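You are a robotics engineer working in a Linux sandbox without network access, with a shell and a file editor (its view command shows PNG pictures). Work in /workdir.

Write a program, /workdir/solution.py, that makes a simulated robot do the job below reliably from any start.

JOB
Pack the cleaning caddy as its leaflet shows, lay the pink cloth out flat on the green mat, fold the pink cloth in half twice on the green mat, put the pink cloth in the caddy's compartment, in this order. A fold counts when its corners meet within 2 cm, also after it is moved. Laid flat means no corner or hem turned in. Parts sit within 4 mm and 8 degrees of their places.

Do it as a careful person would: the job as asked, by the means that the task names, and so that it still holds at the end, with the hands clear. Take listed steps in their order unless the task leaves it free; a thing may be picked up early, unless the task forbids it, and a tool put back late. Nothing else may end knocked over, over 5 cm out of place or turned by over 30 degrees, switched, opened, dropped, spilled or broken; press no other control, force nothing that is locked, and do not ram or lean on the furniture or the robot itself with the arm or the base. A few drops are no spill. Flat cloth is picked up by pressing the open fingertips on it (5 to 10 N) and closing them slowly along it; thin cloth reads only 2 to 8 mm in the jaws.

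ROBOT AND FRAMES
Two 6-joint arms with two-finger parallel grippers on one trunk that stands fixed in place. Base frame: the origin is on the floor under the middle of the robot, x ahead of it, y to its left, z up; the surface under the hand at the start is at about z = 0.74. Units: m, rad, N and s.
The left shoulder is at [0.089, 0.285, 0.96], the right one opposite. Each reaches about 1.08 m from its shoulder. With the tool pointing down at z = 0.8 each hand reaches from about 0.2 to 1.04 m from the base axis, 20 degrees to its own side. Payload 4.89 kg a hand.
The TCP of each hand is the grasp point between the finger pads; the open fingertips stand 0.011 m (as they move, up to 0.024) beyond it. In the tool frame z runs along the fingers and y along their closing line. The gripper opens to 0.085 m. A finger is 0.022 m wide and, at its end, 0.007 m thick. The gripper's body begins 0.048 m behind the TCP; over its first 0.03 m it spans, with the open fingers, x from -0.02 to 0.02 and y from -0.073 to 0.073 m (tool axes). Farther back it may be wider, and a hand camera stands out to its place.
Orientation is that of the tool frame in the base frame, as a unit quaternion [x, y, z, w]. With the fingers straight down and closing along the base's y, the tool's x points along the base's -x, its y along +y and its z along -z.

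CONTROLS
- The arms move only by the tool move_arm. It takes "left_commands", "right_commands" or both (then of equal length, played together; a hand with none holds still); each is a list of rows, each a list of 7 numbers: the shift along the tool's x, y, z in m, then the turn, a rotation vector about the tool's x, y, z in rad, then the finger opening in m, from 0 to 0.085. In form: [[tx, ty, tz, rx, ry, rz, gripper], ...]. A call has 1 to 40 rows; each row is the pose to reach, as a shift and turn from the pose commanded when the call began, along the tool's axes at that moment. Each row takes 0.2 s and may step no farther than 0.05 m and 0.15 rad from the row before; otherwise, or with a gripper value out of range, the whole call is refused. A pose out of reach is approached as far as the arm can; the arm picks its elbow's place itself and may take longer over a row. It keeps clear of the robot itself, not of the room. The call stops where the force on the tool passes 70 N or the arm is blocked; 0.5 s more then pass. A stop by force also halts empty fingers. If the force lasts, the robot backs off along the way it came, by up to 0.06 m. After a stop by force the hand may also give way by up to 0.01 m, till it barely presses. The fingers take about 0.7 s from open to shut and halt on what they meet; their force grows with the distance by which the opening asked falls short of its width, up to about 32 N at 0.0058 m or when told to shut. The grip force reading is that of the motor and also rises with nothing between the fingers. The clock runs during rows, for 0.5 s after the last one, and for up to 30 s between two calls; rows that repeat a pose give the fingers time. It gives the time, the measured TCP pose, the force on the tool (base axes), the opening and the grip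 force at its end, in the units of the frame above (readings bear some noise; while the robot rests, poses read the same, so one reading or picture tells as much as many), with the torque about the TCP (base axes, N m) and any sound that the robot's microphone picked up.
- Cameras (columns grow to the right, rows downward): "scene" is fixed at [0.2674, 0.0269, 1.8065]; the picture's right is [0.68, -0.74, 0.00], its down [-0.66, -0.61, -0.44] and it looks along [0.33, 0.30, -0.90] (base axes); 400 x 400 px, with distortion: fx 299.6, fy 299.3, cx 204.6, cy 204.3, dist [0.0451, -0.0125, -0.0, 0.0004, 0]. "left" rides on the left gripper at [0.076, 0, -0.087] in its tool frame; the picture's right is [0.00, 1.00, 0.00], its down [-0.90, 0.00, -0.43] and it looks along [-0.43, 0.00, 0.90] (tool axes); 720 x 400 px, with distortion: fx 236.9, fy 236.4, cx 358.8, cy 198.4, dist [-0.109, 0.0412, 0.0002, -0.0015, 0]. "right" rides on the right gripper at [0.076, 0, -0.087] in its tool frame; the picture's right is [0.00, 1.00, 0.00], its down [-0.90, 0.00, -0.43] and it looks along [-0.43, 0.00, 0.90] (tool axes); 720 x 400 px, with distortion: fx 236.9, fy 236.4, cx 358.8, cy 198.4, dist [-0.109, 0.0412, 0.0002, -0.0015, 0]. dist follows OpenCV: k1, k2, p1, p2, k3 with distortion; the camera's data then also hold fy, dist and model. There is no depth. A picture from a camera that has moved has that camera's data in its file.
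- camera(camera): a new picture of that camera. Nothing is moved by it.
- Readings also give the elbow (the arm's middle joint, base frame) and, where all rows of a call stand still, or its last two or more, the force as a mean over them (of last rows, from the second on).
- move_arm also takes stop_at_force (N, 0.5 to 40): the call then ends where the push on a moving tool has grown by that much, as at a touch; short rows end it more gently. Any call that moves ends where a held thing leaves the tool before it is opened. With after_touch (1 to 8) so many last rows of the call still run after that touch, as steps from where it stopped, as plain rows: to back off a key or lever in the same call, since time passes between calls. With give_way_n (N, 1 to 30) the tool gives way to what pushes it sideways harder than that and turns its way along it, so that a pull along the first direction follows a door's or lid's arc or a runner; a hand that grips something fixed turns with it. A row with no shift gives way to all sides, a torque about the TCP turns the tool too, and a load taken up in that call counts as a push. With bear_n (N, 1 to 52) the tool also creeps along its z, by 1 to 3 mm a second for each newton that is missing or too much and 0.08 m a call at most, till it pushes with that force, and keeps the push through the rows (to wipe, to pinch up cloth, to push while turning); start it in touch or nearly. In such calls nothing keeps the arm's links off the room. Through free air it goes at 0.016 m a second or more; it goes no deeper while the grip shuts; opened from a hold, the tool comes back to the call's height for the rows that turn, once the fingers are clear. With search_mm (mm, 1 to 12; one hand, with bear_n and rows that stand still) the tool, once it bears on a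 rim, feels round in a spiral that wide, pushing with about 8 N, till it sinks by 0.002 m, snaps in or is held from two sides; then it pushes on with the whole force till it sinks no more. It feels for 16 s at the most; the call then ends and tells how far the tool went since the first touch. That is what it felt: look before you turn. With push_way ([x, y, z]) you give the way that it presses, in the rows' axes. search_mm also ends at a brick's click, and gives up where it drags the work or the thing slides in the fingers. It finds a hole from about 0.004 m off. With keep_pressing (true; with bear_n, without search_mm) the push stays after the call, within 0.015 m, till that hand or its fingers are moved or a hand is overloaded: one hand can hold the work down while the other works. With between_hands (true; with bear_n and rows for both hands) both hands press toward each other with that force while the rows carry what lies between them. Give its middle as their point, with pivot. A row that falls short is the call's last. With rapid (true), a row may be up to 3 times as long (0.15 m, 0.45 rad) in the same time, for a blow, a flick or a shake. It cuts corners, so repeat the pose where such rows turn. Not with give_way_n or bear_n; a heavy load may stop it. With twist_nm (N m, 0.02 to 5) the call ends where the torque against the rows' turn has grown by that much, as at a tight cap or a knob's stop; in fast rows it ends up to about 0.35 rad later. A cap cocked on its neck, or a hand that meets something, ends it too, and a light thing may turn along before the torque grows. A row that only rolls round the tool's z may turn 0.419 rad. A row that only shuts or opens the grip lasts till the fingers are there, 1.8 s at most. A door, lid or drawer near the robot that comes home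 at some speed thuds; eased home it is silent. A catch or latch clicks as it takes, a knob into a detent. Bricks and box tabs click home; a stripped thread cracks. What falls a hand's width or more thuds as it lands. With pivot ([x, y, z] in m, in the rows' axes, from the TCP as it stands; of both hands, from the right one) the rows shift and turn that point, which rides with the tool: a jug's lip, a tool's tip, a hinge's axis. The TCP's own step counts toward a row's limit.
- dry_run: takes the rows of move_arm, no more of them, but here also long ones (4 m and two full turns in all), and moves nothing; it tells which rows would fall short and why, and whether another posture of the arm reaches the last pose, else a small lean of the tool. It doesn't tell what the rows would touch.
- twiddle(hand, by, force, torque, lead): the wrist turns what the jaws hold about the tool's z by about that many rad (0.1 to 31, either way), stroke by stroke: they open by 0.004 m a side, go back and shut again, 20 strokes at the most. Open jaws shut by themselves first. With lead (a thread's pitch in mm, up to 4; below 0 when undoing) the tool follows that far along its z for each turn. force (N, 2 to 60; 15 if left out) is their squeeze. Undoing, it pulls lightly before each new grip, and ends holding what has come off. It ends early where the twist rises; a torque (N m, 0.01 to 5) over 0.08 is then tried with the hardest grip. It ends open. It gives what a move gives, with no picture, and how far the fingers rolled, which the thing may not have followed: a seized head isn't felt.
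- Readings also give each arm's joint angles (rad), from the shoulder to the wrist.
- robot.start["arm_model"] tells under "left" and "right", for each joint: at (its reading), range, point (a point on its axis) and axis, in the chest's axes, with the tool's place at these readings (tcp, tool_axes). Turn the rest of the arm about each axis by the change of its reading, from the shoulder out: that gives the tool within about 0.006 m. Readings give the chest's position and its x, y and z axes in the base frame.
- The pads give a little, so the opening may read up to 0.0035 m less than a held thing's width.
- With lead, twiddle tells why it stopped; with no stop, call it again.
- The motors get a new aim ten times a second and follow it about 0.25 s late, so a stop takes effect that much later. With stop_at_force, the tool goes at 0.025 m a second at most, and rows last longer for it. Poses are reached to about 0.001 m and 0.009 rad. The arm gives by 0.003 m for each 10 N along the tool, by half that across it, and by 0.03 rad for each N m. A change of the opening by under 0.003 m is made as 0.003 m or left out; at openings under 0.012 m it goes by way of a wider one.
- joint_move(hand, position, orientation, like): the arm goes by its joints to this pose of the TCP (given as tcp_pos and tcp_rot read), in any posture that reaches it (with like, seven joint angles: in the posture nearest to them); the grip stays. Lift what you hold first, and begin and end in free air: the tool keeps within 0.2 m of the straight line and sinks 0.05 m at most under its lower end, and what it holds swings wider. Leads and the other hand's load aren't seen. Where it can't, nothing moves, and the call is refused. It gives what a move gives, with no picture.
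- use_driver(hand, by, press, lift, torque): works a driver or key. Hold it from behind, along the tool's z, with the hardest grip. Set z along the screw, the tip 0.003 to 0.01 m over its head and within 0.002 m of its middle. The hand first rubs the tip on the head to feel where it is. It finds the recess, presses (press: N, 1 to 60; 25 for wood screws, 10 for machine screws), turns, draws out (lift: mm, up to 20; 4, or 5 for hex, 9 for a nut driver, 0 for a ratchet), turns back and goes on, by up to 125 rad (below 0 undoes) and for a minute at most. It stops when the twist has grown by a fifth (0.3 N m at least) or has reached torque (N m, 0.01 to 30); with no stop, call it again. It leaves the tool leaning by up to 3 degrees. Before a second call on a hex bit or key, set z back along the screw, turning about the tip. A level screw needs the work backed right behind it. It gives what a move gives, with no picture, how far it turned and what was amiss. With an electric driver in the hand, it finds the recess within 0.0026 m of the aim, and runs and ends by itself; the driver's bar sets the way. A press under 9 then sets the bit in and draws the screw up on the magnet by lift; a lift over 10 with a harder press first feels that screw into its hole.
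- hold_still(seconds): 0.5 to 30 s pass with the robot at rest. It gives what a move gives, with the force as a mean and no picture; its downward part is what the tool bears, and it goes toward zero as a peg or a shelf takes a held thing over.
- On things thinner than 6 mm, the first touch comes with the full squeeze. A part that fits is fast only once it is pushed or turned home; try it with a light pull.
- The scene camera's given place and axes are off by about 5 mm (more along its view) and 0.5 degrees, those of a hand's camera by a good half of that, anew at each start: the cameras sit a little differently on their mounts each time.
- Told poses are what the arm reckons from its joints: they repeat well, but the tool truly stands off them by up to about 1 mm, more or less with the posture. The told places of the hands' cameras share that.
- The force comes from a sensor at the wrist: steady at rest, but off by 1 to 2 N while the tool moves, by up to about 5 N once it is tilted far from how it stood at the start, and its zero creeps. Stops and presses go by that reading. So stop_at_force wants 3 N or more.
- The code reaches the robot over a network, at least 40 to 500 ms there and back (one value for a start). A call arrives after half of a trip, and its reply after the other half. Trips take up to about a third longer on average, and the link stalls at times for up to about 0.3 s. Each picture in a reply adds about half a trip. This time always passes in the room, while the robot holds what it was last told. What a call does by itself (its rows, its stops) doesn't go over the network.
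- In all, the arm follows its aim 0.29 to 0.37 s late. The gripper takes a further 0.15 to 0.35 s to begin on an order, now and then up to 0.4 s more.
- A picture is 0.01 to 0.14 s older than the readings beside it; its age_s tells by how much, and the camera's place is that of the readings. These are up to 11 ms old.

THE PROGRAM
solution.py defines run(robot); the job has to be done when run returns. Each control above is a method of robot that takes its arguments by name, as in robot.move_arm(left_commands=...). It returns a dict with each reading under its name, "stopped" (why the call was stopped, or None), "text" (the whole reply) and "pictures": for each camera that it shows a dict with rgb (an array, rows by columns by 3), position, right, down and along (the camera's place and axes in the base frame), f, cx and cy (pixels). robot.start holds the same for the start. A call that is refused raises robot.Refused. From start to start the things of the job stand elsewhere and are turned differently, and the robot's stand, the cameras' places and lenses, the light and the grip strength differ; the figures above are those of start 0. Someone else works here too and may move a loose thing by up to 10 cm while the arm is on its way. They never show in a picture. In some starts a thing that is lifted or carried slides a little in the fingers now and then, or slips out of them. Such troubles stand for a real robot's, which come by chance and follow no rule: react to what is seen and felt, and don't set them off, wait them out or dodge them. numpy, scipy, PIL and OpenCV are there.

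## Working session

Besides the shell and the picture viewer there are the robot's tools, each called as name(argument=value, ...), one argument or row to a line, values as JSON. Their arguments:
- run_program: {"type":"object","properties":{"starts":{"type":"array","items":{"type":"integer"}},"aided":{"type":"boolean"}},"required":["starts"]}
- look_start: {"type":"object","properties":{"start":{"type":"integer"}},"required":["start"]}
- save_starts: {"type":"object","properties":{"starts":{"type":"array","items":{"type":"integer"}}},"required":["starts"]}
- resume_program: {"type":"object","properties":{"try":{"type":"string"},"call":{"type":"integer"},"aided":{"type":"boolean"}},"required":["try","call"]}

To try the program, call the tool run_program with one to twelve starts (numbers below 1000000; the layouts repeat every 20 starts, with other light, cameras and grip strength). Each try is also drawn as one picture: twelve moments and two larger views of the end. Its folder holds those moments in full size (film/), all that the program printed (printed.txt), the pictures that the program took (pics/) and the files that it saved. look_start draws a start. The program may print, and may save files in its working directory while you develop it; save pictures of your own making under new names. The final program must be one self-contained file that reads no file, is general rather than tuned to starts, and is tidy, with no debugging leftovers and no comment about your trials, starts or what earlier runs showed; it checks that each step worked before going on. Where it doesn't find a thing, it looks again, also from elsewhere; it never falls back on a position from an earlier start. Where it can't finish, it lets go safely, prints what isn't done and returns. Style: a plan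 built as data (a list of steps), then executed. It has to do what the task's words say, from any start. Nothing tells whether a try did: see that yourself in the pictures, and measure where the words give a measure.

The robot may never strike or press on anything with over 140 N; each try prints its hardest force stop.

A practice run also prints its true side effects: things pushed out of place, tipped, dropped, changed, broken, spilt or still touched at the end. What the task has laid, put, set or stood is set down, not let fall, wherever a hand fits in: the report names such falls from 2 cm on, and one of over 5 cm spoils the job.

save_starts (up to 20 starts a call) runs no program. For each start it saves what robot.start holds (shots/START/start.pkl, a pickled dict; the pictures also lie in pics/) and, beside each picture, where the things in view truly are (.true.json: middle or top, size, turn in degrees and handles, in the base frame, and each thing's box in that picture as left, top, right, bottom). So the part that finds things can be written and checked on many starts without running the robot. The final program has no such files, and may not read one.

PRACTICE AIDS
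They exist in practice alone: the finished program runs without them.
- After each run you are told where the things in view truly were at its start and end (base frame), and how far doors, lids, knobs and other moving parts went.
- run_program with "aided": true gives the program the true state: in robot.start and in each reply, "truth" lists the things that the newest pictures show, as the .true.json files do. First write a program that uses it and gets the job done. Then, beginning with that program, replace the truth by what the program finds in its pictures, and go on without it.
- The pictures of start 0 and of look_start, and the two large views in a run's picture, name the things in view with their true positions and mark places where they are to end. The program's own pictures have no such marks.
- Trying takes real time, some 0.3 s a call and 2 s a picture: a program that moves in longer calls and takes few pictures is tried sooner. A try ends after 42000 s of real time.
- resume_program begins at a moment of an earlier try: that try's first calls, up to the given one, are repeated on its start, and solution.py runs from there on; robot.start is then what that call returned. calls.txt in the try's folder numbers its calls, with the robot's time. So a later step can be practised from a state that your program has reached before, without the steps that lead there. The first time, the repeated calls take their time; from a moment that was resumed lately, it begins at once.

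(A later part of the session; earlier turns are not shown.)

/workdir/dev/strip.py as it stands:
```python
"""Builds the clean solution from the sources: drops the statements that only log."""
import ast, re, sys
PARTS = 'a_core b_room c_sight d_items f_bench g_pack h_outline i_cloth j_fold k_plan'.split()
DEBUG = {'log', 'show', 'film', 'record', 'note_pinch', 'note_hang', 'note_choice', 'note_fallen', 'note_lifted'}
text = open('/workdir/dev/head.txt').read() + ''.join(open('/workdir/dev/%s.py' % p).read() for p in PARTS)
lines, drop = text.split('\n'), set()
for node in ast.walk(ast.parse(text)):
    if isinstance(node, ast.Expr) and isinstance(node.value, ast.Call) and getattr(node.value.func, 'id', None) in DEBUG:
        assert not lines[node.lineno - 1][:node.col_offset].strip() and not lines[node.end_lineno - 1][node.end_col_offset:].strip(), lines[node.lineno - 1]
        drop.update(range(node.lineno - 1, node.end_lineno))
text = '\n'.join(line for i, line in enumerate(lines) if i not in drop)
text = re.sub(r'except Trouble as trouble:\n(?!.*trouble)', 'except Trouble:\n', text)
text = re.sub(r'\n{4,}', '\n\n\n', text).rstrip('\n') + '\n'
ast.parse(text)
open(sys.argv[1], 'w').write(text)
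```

```bash
cd /workdir; mkdir -p dev/v13; cp dev/[a-k]_*.py dev/z_debug.py dev/head.txt dev/v13/; python3 dev/strip.py /tmp/clean.py; python3 dev/lint.py /tmp/clean.py; wc /tmp/clean.py; sed -n 1,520p /tmp/clean.py
```

```text
unused local points in link_balls
unused local elbow in hand_balls
unused local shoulder in hand_balls
unused local chest in __init__
unused local shift in trace
unused local origin in meets_itself
unused local start in meets_itself
unused local rest in follow
unused local origin in follow
unused local back in follow
unused local openings in fingers
unused local skip in clearance
unused local moved in misses
unused local ring in rims
unused local radius in rims
unused local top in looks
unused local item in best_pose
unused local view in note_items
unused local but in note_items
unused local pitch in holds
unused local middle in resting_places
unused local yaws in rake
unused local run in __init__
unused local count in leeway
unused local ways in part_hands
unused local up in part_hands
unused local detour in part_hands
unused local zone in see_cloth
unused local bench in pinch_ways
unused local spot in pinch_ways
unused local rig in holding
unused local least in holding
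unused local least in pinch
unused local attempt in pinch
unused local rig in laying_way
unused local hand in laying_way
unused local end in laying_way
unused local turn in laying_way
unused local axis in laying_way
unused local here in trail
unused local tips in plan_spread
unused local ways in plan_spread
unused local yaws in spread
unused local stations in spread
unused local ahead in spread
unused local lay in spread
unused local a in short_lines
unused local b in short_lines
unused local c in short_lines
unused local d in short_lines
unused local lack in stroke
unused local side in stroke
unused local turn in stroke
unused local turn in best_hand
unused local pin in brush
unused local beliefs in next_move
unused local anchor in next_move
unused local remoteness in next_move
unused local worth in next_move
unused local held in lay_flat
unused local middle in plan_drape
unused local ways in fold_once
unused local approach in fold_again
unused globals ['pack', 'run']
unused methods []
long lines [1182, 1288]
 1855 12147 97250 /tmp/clean.py
"""Packs the cleaning caddy, lays the pink cloth flat, folds it in half twice and puts it in the caddy's compartment.

The job is the list PLAN at the end of the file. Everything is found with the left hand's camera.
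"""
import itertools
from collections import namedtuple

import cv2
import numpy as np
from scipy import ndimage
from scipy.optimize import least_squares
from scipy.spatial.transform import Rotation as Rot

MAT_Z = 0.74
OPEN = 0.085
HANDS = ('left', 'right')
SIDE = {'left': 1.0, 'right': -1.0}
OTHER = {'left': 'right', 'right': 'left'}
UP = np.array([0.0, 0.0, 1.0])
CAMERA = np.array([0.076, 0.0, -0.087])
WRIST_BALL = -3  # the ball at the wrist's bend, where a motor stands out toward the other arm


class Trouble(Exception):
    """A step did not work out."""


class NoWay(Trouble):
    """A hand cannot get to where it should."""


class Rumpled(Trouble):
    """The cloth is not in the shape that the steps so far should have given it."""


# ---------------------------------------------------------------- geometry

def unit(v):
    v = np.asarray(v, float)
    return v / max(np.linalg.norm(v), 1e-9)


def heading(angle):
    return np.array([np.cos(angle), np.sin(angle)])


def angle_of(v):
    return float(np.arctan2(v[1], v[0]))


def wrap(angle):
    return (angle + np.pi) % (2 * np.pi) - np.pi


def cross2(a, b):
    return a[..., 0] * b[..., 1] - a[..., 1] * b[..., 0]


def at(xy, z):
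    return np.array([xy[0], xy[1], z])


def down(yaw=0.0, pitch=0.0):
    """Fingers down, the camera on the side opposite to `yaw`; `pitch` swings the fingers toward `yaw`."""
    return Rot.from_euler('z', yaw) * Rot.from_euler('y', -pitch) * Rot.from_quat([0, 1, 0, 0])


def yaw_of(turn):
    across = turn.apply([0, 1, 0])
    return float(np.arctan2(-across[0], across[1]))


def split_turn(start, end):
    """A turn as a swing about the vertical, which never passes the wrist's end stop, and a tipping of the tool."""
    yaws = yaw_of(start), yaw_of(end)
    tilts = [Rot.from_euler('z', -yaw) * turn for yaw, turn in zip(yaws, (start, end))]
    return yaws[0], tilts[0], yaws[1] - yaws[0], (tilts[0].inv() * tilts[1]).as_rotvec()


def tip_reach(opening):
    """How far the fingertips stand beyond the TCP."""
    return float(np.interp(opening, [0.0, 0.02, 0.04, 0.06, OPEN], [0.0243, 0.024, 0.0225, 0.019, 0.011]))


# ---------------------------------------------------------------- pictures

class Picture:
    """A camera picture with its projection."""

    def __init__(self, data):
        self.rgb = np.asarray(data['rgb'])
        self.position = np.array(data['position'], float)
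        self.axes = Rot.from_matrix(np.array([data['right'], data['down'], data['along']], float).T).as_matrix()
        self.focal = np.array([data['f'], data.get('fy', data['f'])], float)
        self.centre = np.array([data['cx'], data['cy']], float)
        self.dist = np.array(data.get('dist', np.zeros(5)), float)

    def project(self, points):
        """Pixels of base-frame points; points outside the lens's field land far off the picture."""
        q = (np.asarray(points, float) - self.position) @ self.axes
        depth = np.maximum(q[..., 2], 1e-6)
        x, y = np.clip(q[..., 0] / depth, -4, 4), np.clip(q[..., 1] / depth, -4, 4)
        k1, k2, p1, p2, k3 = self.dist
        r2 = x * x + y * y
        gain = np.maximum(1 + r2 * (k1 + r2 * (k2 + r2 * k3)), 0.5)
        return np.stack([x * gain + 2 * p1 * x * y + p2 * (r2 + 2 * x * x),
                         y * gain + p1 * (r2 + 2 * y * y) + 2 * p2 * x * y], -1) * self.focal + self.centre

    def rays(self, pixels):
        lens = np.array([[self.focal[0], 0, self.centre[0]], [0, self.focal[1], self.centre[1]], [0, 0, 1]])
        flat = cv2.undistortPointsIter(np.asarray(pixels, float).reshape(-1, 1, 2), lens, self.dist, None, None,
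                                       (cv2.TERM_CRITERIA_COUNT, 30, 0)).reshape(-1, 2)
        return np.c_[flat, np.ones(len(flat))] @ self.axes.T

    def on_level(self, pixels, z):
        """Where the pixels' rays meet the level plane at height z."""
        rays = self.rays(pixels)
        return (self.position + rays * (z - self.position[2]) / np.minimum(rays[:, 2:], -1e-3))[:, :2]

    def sample(self, layer, points, outside=0.0):
        """Values of a picture layer at base-frame points."""
        pixels = self.project(points).astype(np.float32)
        shape = pixels.shape[:-1]
        pixels = pixels.reshape(shape[0], -1, 2)
        values = cv2.remap(layer, pixels[..., 0], pixels[..., 1], cv2.INTER_LINEAR, borderValue=(outside,) * 3)
        return values.reshape(shape + layer.shape[2:])


class Grid:
    """A level raster of the bench: rows run along x, columns along y."""

    def __init__(self, middle, half, cell):
        self.cell = cell
        self.low = np.asarray(middle, float)[:2] - half
        counts = np.ceil(2 * np.broadcast_to(half, 2) / cell).astype(int) + 1
        self.xy = self.low + cell * np.stack(np.meshgrid(*map(np.arange, counts), indexing='ij'), -1)

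    def points(self, z):
        return np.dstack([self.xy, np.full(self.xy.shape[:2], z)])

    def outline(self, mask):
        """The outline of the mask's largest patch, counter-clockwise, in metres."""
        contours, _ = cv2.findContours(mask.astype(np.uint8), cv2.RETR_EXTERNAL, cv2.CHAIN_APPROX_NONE)
        line = self.low + self.cell * max(contours, key=cv2.contourArea)[:, 0, ::-1]
        return line if cross2(line, np.roll(line, -1, 0)).sum() > 0 else line[::-1]


# ---------------------------------------------------------------- arms

class Arm:
    """Kinematics of one arm, for many poses at once."""

    def __init__(self, model, chest, chest_axes):
        to_base = np.array(chest_axes, float).T
        self.moving = [i for i, axis in enumerate(model['axis']) if np.any(axis)]
        self.zero = np.array(model['at'])[self.moving]
        self.limits = np.array(model['range'])[self.moving]
        self.points = np.array(model['point'])[self.moving] @ to_base.T + chest
        self.axes = np.array([unit(model['axis'][i]) for i in self.moving]) @ to_base.T
        self.tcp = to_base @ model['tcp'] + chest
        self.tool = Rot.from_matrix(to_base @ np.array(model['tool_axes']).T).as_matrix()

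    def forward(self, angles):
        """Joint points, joint axes, TCP and tool axes for each row of joint angles."""
        turn, shift = np.tile(np.eye(3), (len(angles), 1, 1)), np.zeros((len(angles), 3))
        points, axes = [], []
        for point, axis, change in zip(self.points, self.axes, (angles - self.zero).T):
            points.append(turn @ point + shift)
            axes.append(turn @ axis)
            turn = turn @ Rot.from_rotvec(change[:, None] * axis).as_matrix()
            shift = points[-1] - turn @ point
        return np.stack(points, 1), np.stack(axes, 1), turn @ self.tcp + shift, turn @ self.tool

    def solve(self, positions, turns):
        """Joint angles for TCP poses in the working posture, and whether each is reached with room to spare."""
        positions = np.atleast_2d(positions)
        turns = np.broadcast_to(turns.as_matrix(), (len(positions), 3, 3))
        angles = np.tile(self.zero, (len(positions), 1))
        for _ in range(30):
            points, axes, tcp, tool = self.forward(angles)
            miss = np.c_[positions - tcp, 0.3 * Rot.from_matrix(turns @ tool.transpose(0, 2, 1)).as_rotvec()]
            lever = np.dstack([np.cross(axes, tcp[:, None] - points), 0.3 * axes])
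            step = np.linalg.solve(lever @ lever.transpose(0, 2, 1) + 1e-4 * np.eye(6), lever @ miss[..., None])[..., 0]
            angles = angles + step / np.maximum(1, np.abs(step).max(1, keepdims=True) / 0.35)
        angles[:, 5] = wrap(angles[:, 5])
        spare = np.array([0.1, 0.1, 0.25, 0.1, 0.1, 0.12])
        inside = ((angles > self.limits[:, 0] + spare) & (angles < self.limits[:, 1] - spare)).all(1)
        return angles, inside & (np.linalg.norm(miss, axis=1) < 5e-4) & (np.sin(angles[:, 4]) > 0.3)

    def link_balls(self, angles):
        """Balls (centres, radii) that cover the elbow, the forearm and the wrist."""
        points = self.forward(angles)[0]
        spans = [(2, 3, (0, 0.25, 0.5, 0.75), 0.055), (3, 4, (-0.16, 0.2, 0.6, 1.0), 0.046), (4, 5, (0.5, 1.0), 0.046)]
        centres = [points[:, a] + t * (points[:, b] - points[:, a]) for a, b, shares, _ in spans for t in shares]
        return np.stack(centres, 1), np.array([radius for _, _, shares, radius in spans for _ in shares])


def hand_balls(opening):
    """Balls (tool-frame centres, radii) that cover the gripper and its camera."""
    half, tip = opening / 2, tip_reach(opening)
    balls = [(0, 0, z, 0.04) for z in (-0.11, -0.14, -0.17, -0.2, -0.24)]
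    balls += [(0, 0, -0.07, 0.026), (0.081, 0, -0.097, 0.019), (0.055, 0, -0.11, 0.01)]
    balls += [(-0.043, 0, z, 0.019) for z in (-0.092, -0.112)]
    for s in (-1, 1):
        elbow = np.array([half + 0.019, tip - 0.051])
        shoulder = np.array([np.interp(opening, [0, 0.04, OPEN], [0.055, 0.063, 0.061]), tip - 0.097])
        balls += [(x, s * (half + 0.0055), tip - z, 0.007) for x in (-0.006, 0.006) for z in (0.007, 0.018, 0.03)]
        balls += [(x, s * y, z, 0.011) for x in (-0.006, 0.006) for y, z in np.linspace(elbow, shoulder, 4)]
        balls += [(0, s * 0.022, -0.075, 0.023), (0, s * (half / 2 + 0.012), tip - 0.06, 0.018)]
    balls = np.array(balls)
    return balls[:, :3], balls[:, 3]


class Rig:
    """The robot, moved by base-frame poses."""

    def __init__(self, robot):
        self.robot = robot
        self.reading = robot.start
        self.grip = {hand: OPEN for hand in HANDS}
        chest = np.array(self.reading['chest position'], float)
        self.arms = {hand: Arm(self.reading['arm_model'][hand], chest, self.reading['chest axes']) for hand in HANDS}

    def position(self, hand):
        return np.array(self.reading[hand + '_tcp_pos'], float)

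    def turn(self, hand):
        return Rot.from_quat(self.reading[hand + '_tcp_rot'])

    def width(self, hand):
        return self.reading[hand + '_grip_width']

    def force(self, hand):
        return np.array(self.reading[hand + '_contact_force'], float)

    def send(self, rows, **options):
        """Plays tool-frame rows ({hand: rows}) and tells why they stopped, if they did."""
        commands = {hand + '_commands': np.asarray(rows[hand], float).tolist() for hand in rows}
        self.reading = self.robot.move_arm(**commands, **options)
        for hand in rows:
            self.grip[hand] = float(rows[hand][-1][6])
        return self.reading['stopped']

    def trace(self, ways, step=0.045, spin=0.14):
        """Cuts way points ({hand: [(position, turn, opening), ...]}) into short steps, in time with each other.

        A turn or opening of None stays as it is. Each list begins with the hand's present pose.
        """
        poses = {hand: [(self.position(hand), self.turn(hand), self.grip[hand])] for hand in ways}
        for stage in zip(*ways.values()):
            legs, count = {}, 1
            for hand, (position, turn, opening) in zip(ways, stage):
                p, r, g = poses[hand][-1]
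                yaw, tilt, swing, tip = split_turn(r, r if turn is None else turn)
                legs[hand] = (p, np.asarray(position, float) - p, yaw, tilt, swing, tip, g if opening is None else opening)
                count = max(count, np.linalg.norm(legs[hand][1]) / step, (abs(swing) + np.linalg.norm(tip)) / spin)
            for hand, (p, shift, yaw, tilt, swing, tip, opening) in legs.items():
                poses[hand] += [(p + t * shift, Rot.from_euler('z', yaw + t * swing) * tilt * Rot.from_rotvec(t * tip), opening)
                                for t in np.linspace(0, 1, int(np.ceil(count)) + 1)[1:]]
        return poses

    def meets_itself(self, hand, way):
        """Whether the robot reckons that the arm would meet its body along this way; only a leaning tool is at risk."""
        (origin, start, _), *poses = self.trace({hand: way})[hand]
        if all(turn.apply(UP)[2] < -0.9 for _, turn, _ in poses):
            return False
        rows = [[*start.inv().apply(p - origin), *(start.inv() * r).as_rotvec(), g] for p, r, g in poses[::-1 - len(poses) // 40][::-1]]
        return "robot's body" in self.robot.dry_run(**{hand + '_commands': np.array(rows).tolist()})['text']

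    def follow(self, ways, step=0.045, spin=0.14, rest=0, **options):
        """Leads the hands together through their way points. Returns the reason of a stop, or None."""
        poses = {hand: way + way[-1:] * rest for hand, way in self.trace(ways, step, spin).items()}
        first, total = 1, len(next(iter(poses.values())))
        while first < total:
            rows = {}
            for hand, way in poses.items():
                origin, back = way[first - 1][0], way[first - 1][1].inv()
                rows[hand] = np.array([[*back.apply(p - origin), *(back * r).as_rotvec(), g] for p, r, g in way[first:first + 40]])
            turned = np.max([np.linalg.norm(block[:, 3:6], axis=1) for block in rows.values()], axis=0)
            count = int(np.argmax(turned > 2.6)) or len(turned)
            stopped = self.send({hand: block[:count] for hand, block in rows.items()}, **options)
            first += count
            if not stopped and max(np.linalg.norm(way[first - 1][0] - self.position(hand)) for hand, way in poses.items()) > 0.025:
                stopped = 'a hand has fallen short of its place'
            if stopped:
                return stopped
        return None

    def go(self, hand, position, turn=None, opening=None, **options):
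        return self.follow({hand: [(position, turn, opening)]}, **options)

    def fingers(self, hands, openings, **options):
        """Works the fingers through these openings, one a row, while the tools stand."""
        return self.send({hand: [[0, 0, 0, 0, 0, 0, opening] for opening in openings] for hand in hands}, **options)


def remount(picture, turn, shift):
    """Corrects a picture's pose by a small turn and shift in the camera's own axes."""
    picture.position = picture.position + picture.axes @ shift
    picture.axes = picture.axes @ turn.as_matrix()


# ---------------------------------------------------------------- the room

class Cylinder:
    """A round thing: the middle of its foot, its axis, radius and length."""

    def __init__(self, foot, axis, radius, length):
        self.foot, self.axis, self.radius, self.length = np.asarray(foot, float), unit(axis), radius, length
        self.middle = self.foot + self.axis * length / 2

    def distance(self, points):
        along = (points - self.foot) @ self.axis
        radial = np.linalg.norm(points - self.foot - along[..., None] * self.axis, axis=-1) - self.radius
        axial = np.abs(along - self.length / 2) - self.length / 2
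        return np.hypot(np.maximum(radial, 0), np.maximum(axial, 0)) + np.minimum(np.maximum(radial, axial), 0)


class Caddy:
    """The caddy's place: its own x runs from the front to the back, its y toward the wells."""

    HALF = np.array([0.103, 0.165])
    RIM_Z, FOAM_Z, FLOOR_Z = MAT_Z + 0.03, MAT_Z + 0.03, MAT_Z + 0.005
    COMPARTMENT, COMPARTMENT_HALF = np.array([0.0, -0.062]), 0.099

    def __init__(self, middle, yaw):
        self.middle, self.yaw = np.asarray(middle, float), yaw

    def place(self, own):
        own = np.asarray(own, float)
        return self.middle + own[..., :1] * heading(self.yaw) + own[..., 1:2] * heading(self.yaw + np.pi / 2)

    def own(self, xy):
        return (xy[..., :2] - self.middle) @ np.array([heading(self.yaw), heading(self.yaw + np.pi / 2)]).T

    def distance(self, points):
        outside = np.concatenate([np.abs(self.own(points)) - self.HALF, points[..., 2:] - self.RIM_Z], -1)
        hollow = np.minimum(self.COMPARTMENT_HALF - np.abs(self.own(points) - self.COMPARTMENT).max(-1), points[..., 2] - self.FLOOR_Z + 0.004)
        return np.maximum(np.linalg.norm(np.maximum(outside, 0), axis=-1) + np.minimum(outside.max(-1), 0), hollow)


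class Room:
    """What the arms have to keep clear of."""

    def __init__(self, wall_y, boards_x):
        self.wall_y, self.boards_x = wall_y, boards_x
        self.things = {}

    def clearance(self, centres, radii, skip=()):
        """The least gap between the balls of each pose and the room."""
        x, y, z = np.moveaxis(centres, -1, 0)
        gaps = [self.wall_y - 0.012 - y, z - MAT_Z + 0.004,
                np.maximum(0.95 * (self.boards_x - x) + 0.3 * (z - MAT_Z), z - MAT_Z - 0.28)]
        gaps += [thing.distance(centres) for name, thing in self.things.items() if name not in skip]
        return (np.min(gaps, axis=0) - radii).min(-1)


def body_balls(rig, hand, positions, turns, opening, load=None):
    """The balls of the hand, its load and its arm at these poses, and whether each pose is reached."""
    angles, reached = rig.arms[hand].solve(positions, turns)
    own, radii = hand_balls(opening)
    if load is not None:
        own, radii = np.r_[own, load[0]], np.r_[radii, load[1]]
    centres = np.atleast_2d(positions)[:, None] + own @ np.swapaxes(turns.as_matrix(), -1, -2)
    links, link_radii = rig.arms[hand].link_balls(angles)
    return np.concatenate([centres, links], 1), np.r_[radii, link_radii + 0.015], reached


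def room_for(rig, room, hand, positions, turns, opening, load=None, skip=()):
    """The clearance at each of these poses; a pose out of reach has none."""
    centres, radii, reached = body_balls(rig, hand, positions, turns, opening, load)
    return np.where(reached, room.clearance(centres, radii, skip), -1.0)


def travel(rig, room, hand, position, turn, opening=None, load=None, sink=0.0):
    """Takes the hand to a pose by the simplest clear way: level, higher up, farther from the wall, or aslant.

    The arm must also be able to `sink` so far from there.
    """
    here, position = rig.position(hand), np.asarray(position, float)
    width = rig.grip[hand] if opening is None else max(opening, rig.grip[hand])
    ways, options = [], []
    for aside, rise in itertools.product((0, 0.08, 0.16, 0.25), (0, 0.04, 0.09, 0.15)):
        level, limit = max(here[2], position[2]) + rise, max(here[1], position[1]) - aside
        ways.append([(at(here, level), None), ((here[0], min(here[1], limit), level), None),
                     ((position[0], min(position[1], limit), level), turn), (at(position, level), turn), (position, turn)])
    ways += [[(here + rise * UP, None), (here + [-back, 0, rise + back], None), (position, turn)] for rise in (0.04, 0) for back in (0, 0.08)]
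    for way in ways:
        way = [(p, r, opening) for i, (p, r) in enumerate(way)
               if i == 2 or np.linalg.norm(np.subtract(p, way[i - 1][0] if i else here)) > 1e-3]
        poses = rig.trace({hand: way}, step=0.02)[hand]
        gaps = room_for(rig, room, hand, np.array([p for p, _, _ in poses]), Rot.concatenate([r for _, r, _ in poses]), width, load)
        options.append((gaps[1:].min() - min(0.012, max(gaps[0], -0.02) - 0.002, max(gaps[-1], -0.012) - 0.002), way))
        if options[-1][0] >= 0:
            break
    margin, way = max(options, key=lambda option: option[0])
    if margin < -0.008 or rig.meets_itself(hand, way + [(position - sink * UP, None, None)]):
        raise NoWay('no clear way for the %s hand' % hand)
    stopped = rig.follow({hand: way})
    if stopped:
        raise Trouble(stopped)


# ---------------------------------------------------------------- seeing the bench

MAT_RGB = np.array([0.375, 0.5, 0.43], np.float32)


class View(Picture):
    """A picture of the left hand's camera, with its colours set right by the mat and the gripper masked out."""

    def __init__(self, data, tcp, turn, opening, mat_rgb=None):
        super().__init__(data)
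        raw = cv2.GaussianBlur(self.rgb.astype(np.float32), (0, 0), 0.6) + 1
        red, blue = raw[..., 0] / raw[..., 1], raw[..., 2] / raw[..., 1]
        mat = (red > 0.55) & (red < 0.85) & (blue > red) & (blue < 1.0) & (raw[..., 1] > 45)
        self.mat_rgb = np.median(raw[mat], axis=0) if mat.mean() > 0.06 or mat_rgb is None else mat_rgb
        self.colour = (raw * MAT_RGB / self.mat_rgb).astype(np.float32)
        self.hue, self.saturation, self.light = np.moveaxis(cv2.cvtColor(self.colour, cv2.COLOR_RGB2HSV), -1, 0)
        self.clear = self.past_gripper(tcp, turn, opening)

    def past_gripper(self, tcp, turn, opening):
        """1 where the view is not blocked by the gripper."""
        rows, columns = self.rgb.shape[:2]
        pixels = np.stack(np.meshgrid(np.arange(1.5, columns, 4), np.arange(1.5, rows, 4)), -1)
        rays = self.rays(pixels)
        rays /= np.linalg.norm(rays, axis=1, keepdims=True)
        own, radii = hand_balls(opening)
        centres = tcp + turn.apply(own) - self.position
        ahead = (own[:, 2] > -0.08)
        along = rays @ centres[ahead].T
        blocked = ((centres[ahead] ** 2).sum(1) - along ** 2 < (radii[ahead] + 0.003) ** 2).any(1)
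        return cv2.resize(1 - blocked.reshape(pixels.shape[:2]).astype(np.float32), (columns, rows))

    def paint(self, hue, spread, least):
        """How much each pixel shows a colour of this hue and at least this saturation, from 0 to 1."""
        off = np.abs((self.hue - hue + 180) % 360 - 180)
        return (np.clip(0.5 + (spread - off) / (0.6 * spread), 0, 1) * np.clip(0.5 + (self.saturation - least) / (0.5 * least), 0, 1)
                * np.clip(self.light / 0.03 - 1.5, 0, 1)).astype(np.float32)

    def mat(self):
        return self.paint(146, 28, 0.13) * (self.saturation < 0.42) * (self.light > 0.24)


def mat_bounds(view):
    """The mat's front and left edge and the foot of the leaflet behind the caddy, or None."""
    grid = Grid((0.7, 0.15), np.array([0.5, 0.75]), 0.002)
    mat = view.sample(view.mat() * view.clear, grid.points(MAT_Z)) > 0.5
    x, y = grid.xy[:, 0, 0], grid.xy[0, :, 1]
    along, across = x[mat.sum(1) * grid.cell > 0.25], y[mat.sum(0) * grid.cell > 0.1]
    if not len(along) or not len(across):
        return None
    behind = x[mat[:, np.abs(y - across.max() + 0.27) < 0.17].sum(1) * grid.cell > 0.12]
    return (along.min(), across.max(), behind.max()) if len(behind) else None


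def spot_caddy(view):
    """The caddy's rough place: where a grey slab of its size has mat all around it."""
    grid = Grid((0.7, 0.4), 0.48, 0.004)
    points = grid.points(MAT_Z + 0.02)
    seen = view.sample(view.clear, points)
    mat = view.sample(view.mat(), points) * seen
    grey = view.sample(((view.light < 0.62) & (view.saturation < 0.3)).astype(np.float32), points) * seen * (1 - mat)
    stamp = Grid((0, 0), 0.24, grid.cell)
    best = (0.0, None)
    for yaw in np.radians(np.arange(-40, 41, 2.5)):
        outside = (np.abs(Caddy((0, 0), yaw).own(stamp.xy)) - Caddy.HALF).max(-1)
        inner, outer = [(band / band.sum()).astype(np.float32) for band in (outside < -0.002, (outside > 0.004) & (outside < 0.022))]
        score = (cv2.filter2D(grey - mat, -1, inner, borderType=cv2.BORDER_CONSTANT)
                 + cv2.filter2D(mat - 0.5 * grey, -1, outer, borderType=cv2.BORDER_CONSTANT))
        if score.max() > best[0]:
            best = (score.max(), Caddy(grid.xy[np.unravel_index(np.argmax(score), score.shape)], yaw))
    return best[1] if best[0] > 1.0 else None


def caddy_edges(view, caddy, reach):
    """Where the caddy's sides border on the mat: rows of pixel column and row, height, axis and side."""
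    green = np.ascontiguousarray(view.colour[..., 1] - view.colour[..., 0])
    mat, offsets, found = view.mat() * view.clear, np.arange(-reach - 0.004, reach + 0.004, 0.00025), []
    for axis, side in [(a, s) for a in (0, 1) for s in (-1, 1)]:
        z = MAT_Z if side * caddy.own(view.position)[axis] > Caddy.HALF[axis] else Caddy.RIM_Z
        along = np.arange(0.012 - Caddy.HALF[1 - axis], Caddy.HALF[1 - axis] - 0.011, 0.006)
        own = np.zeros((len(along), len(offsets), 2))
        own[..., axis], own[..., 1 - axis] = side * (Caddy.HALF[axis] + offsets), along[:, None]
        points = np.dstack([caddy.place(own), np.full(own.shape[:2], z)])
        profile = ndimage.gaussian_filter1d(view.sample(green, points), 1, axis=0)
        rise = ndimage.gaussian_filter1d(profile, 3, axis=1, order=1)
        rows, peak = np.arange(len(along)), 16 + np.argmax(rise[:, 16:-16], axis=1)
        on_mat, grey = view.sample(mat, points), view.sample(view.clear * (view.light < 0.62), points)
        good = ((on_mat[rows, peak + 10] > 0.6) & (on_mat[rows, peak - 12] < 0.4) & (grey[rows, peak - 12] > 0.9)
                & (np.abs(profile[rows, peak - 12]) < 0.05) & (peak > 16) & (peak < len(offsets) - 17))
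        found += [(*pixel, z, axis, side) for pixel in view.project(points[rows, peak])[good]]
    return np.array(found).reshape(-1, 5)


def edge_misses(view, caddy, edges, mount=np.zeros(6)):
    """By how many pixels, roughly, the edges lie off the caddy's sides, if the camera sits off by `mount`."""
    turn = view.axes @ Rot.from_rotvec(mount[:3]).as_matrix() @ view.axes.T
    origin, rays = view.position + view.axes @ mount[3:], view.rays(edges[:, :2]) @ turn.T
    depth = (edges[:, 2] - origin[2]) / rays[:, 2]
    own = caddy.own(origin + rays * depth[:, None])
    axis = edges[:, 3].astype(int)
    return (edges[:, 4] * own[np.arange(len(own)), axis] - Caddy.HALF[axis]) * view.focal[0] / depth


def fit_caddy(views, caddy, calibrate=False):
    """The caddy's exact place from these views, or None if they do not show it near its assumed place.

    With `calibrate` the camera's seat on the gripper is fitted too; it is returned, and the views are corrected by it.
    """
    mount = Rot.identity(), np.zeros(3)
    for reach in (0.016, 0.005, 0.003):
        edges = [(view, caddy_edges(view, caddy, reach)) for view in views]
        edges = [(view, rows) for view, rows in edges if len(rows)]
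        if not edges:
            return None

        def misses(p):
            seat = p[3:] if calibrate else np.zeros(6)
            moved = Caddy(caddy.middle + p[:2], caddy.yaw + p[2])
```

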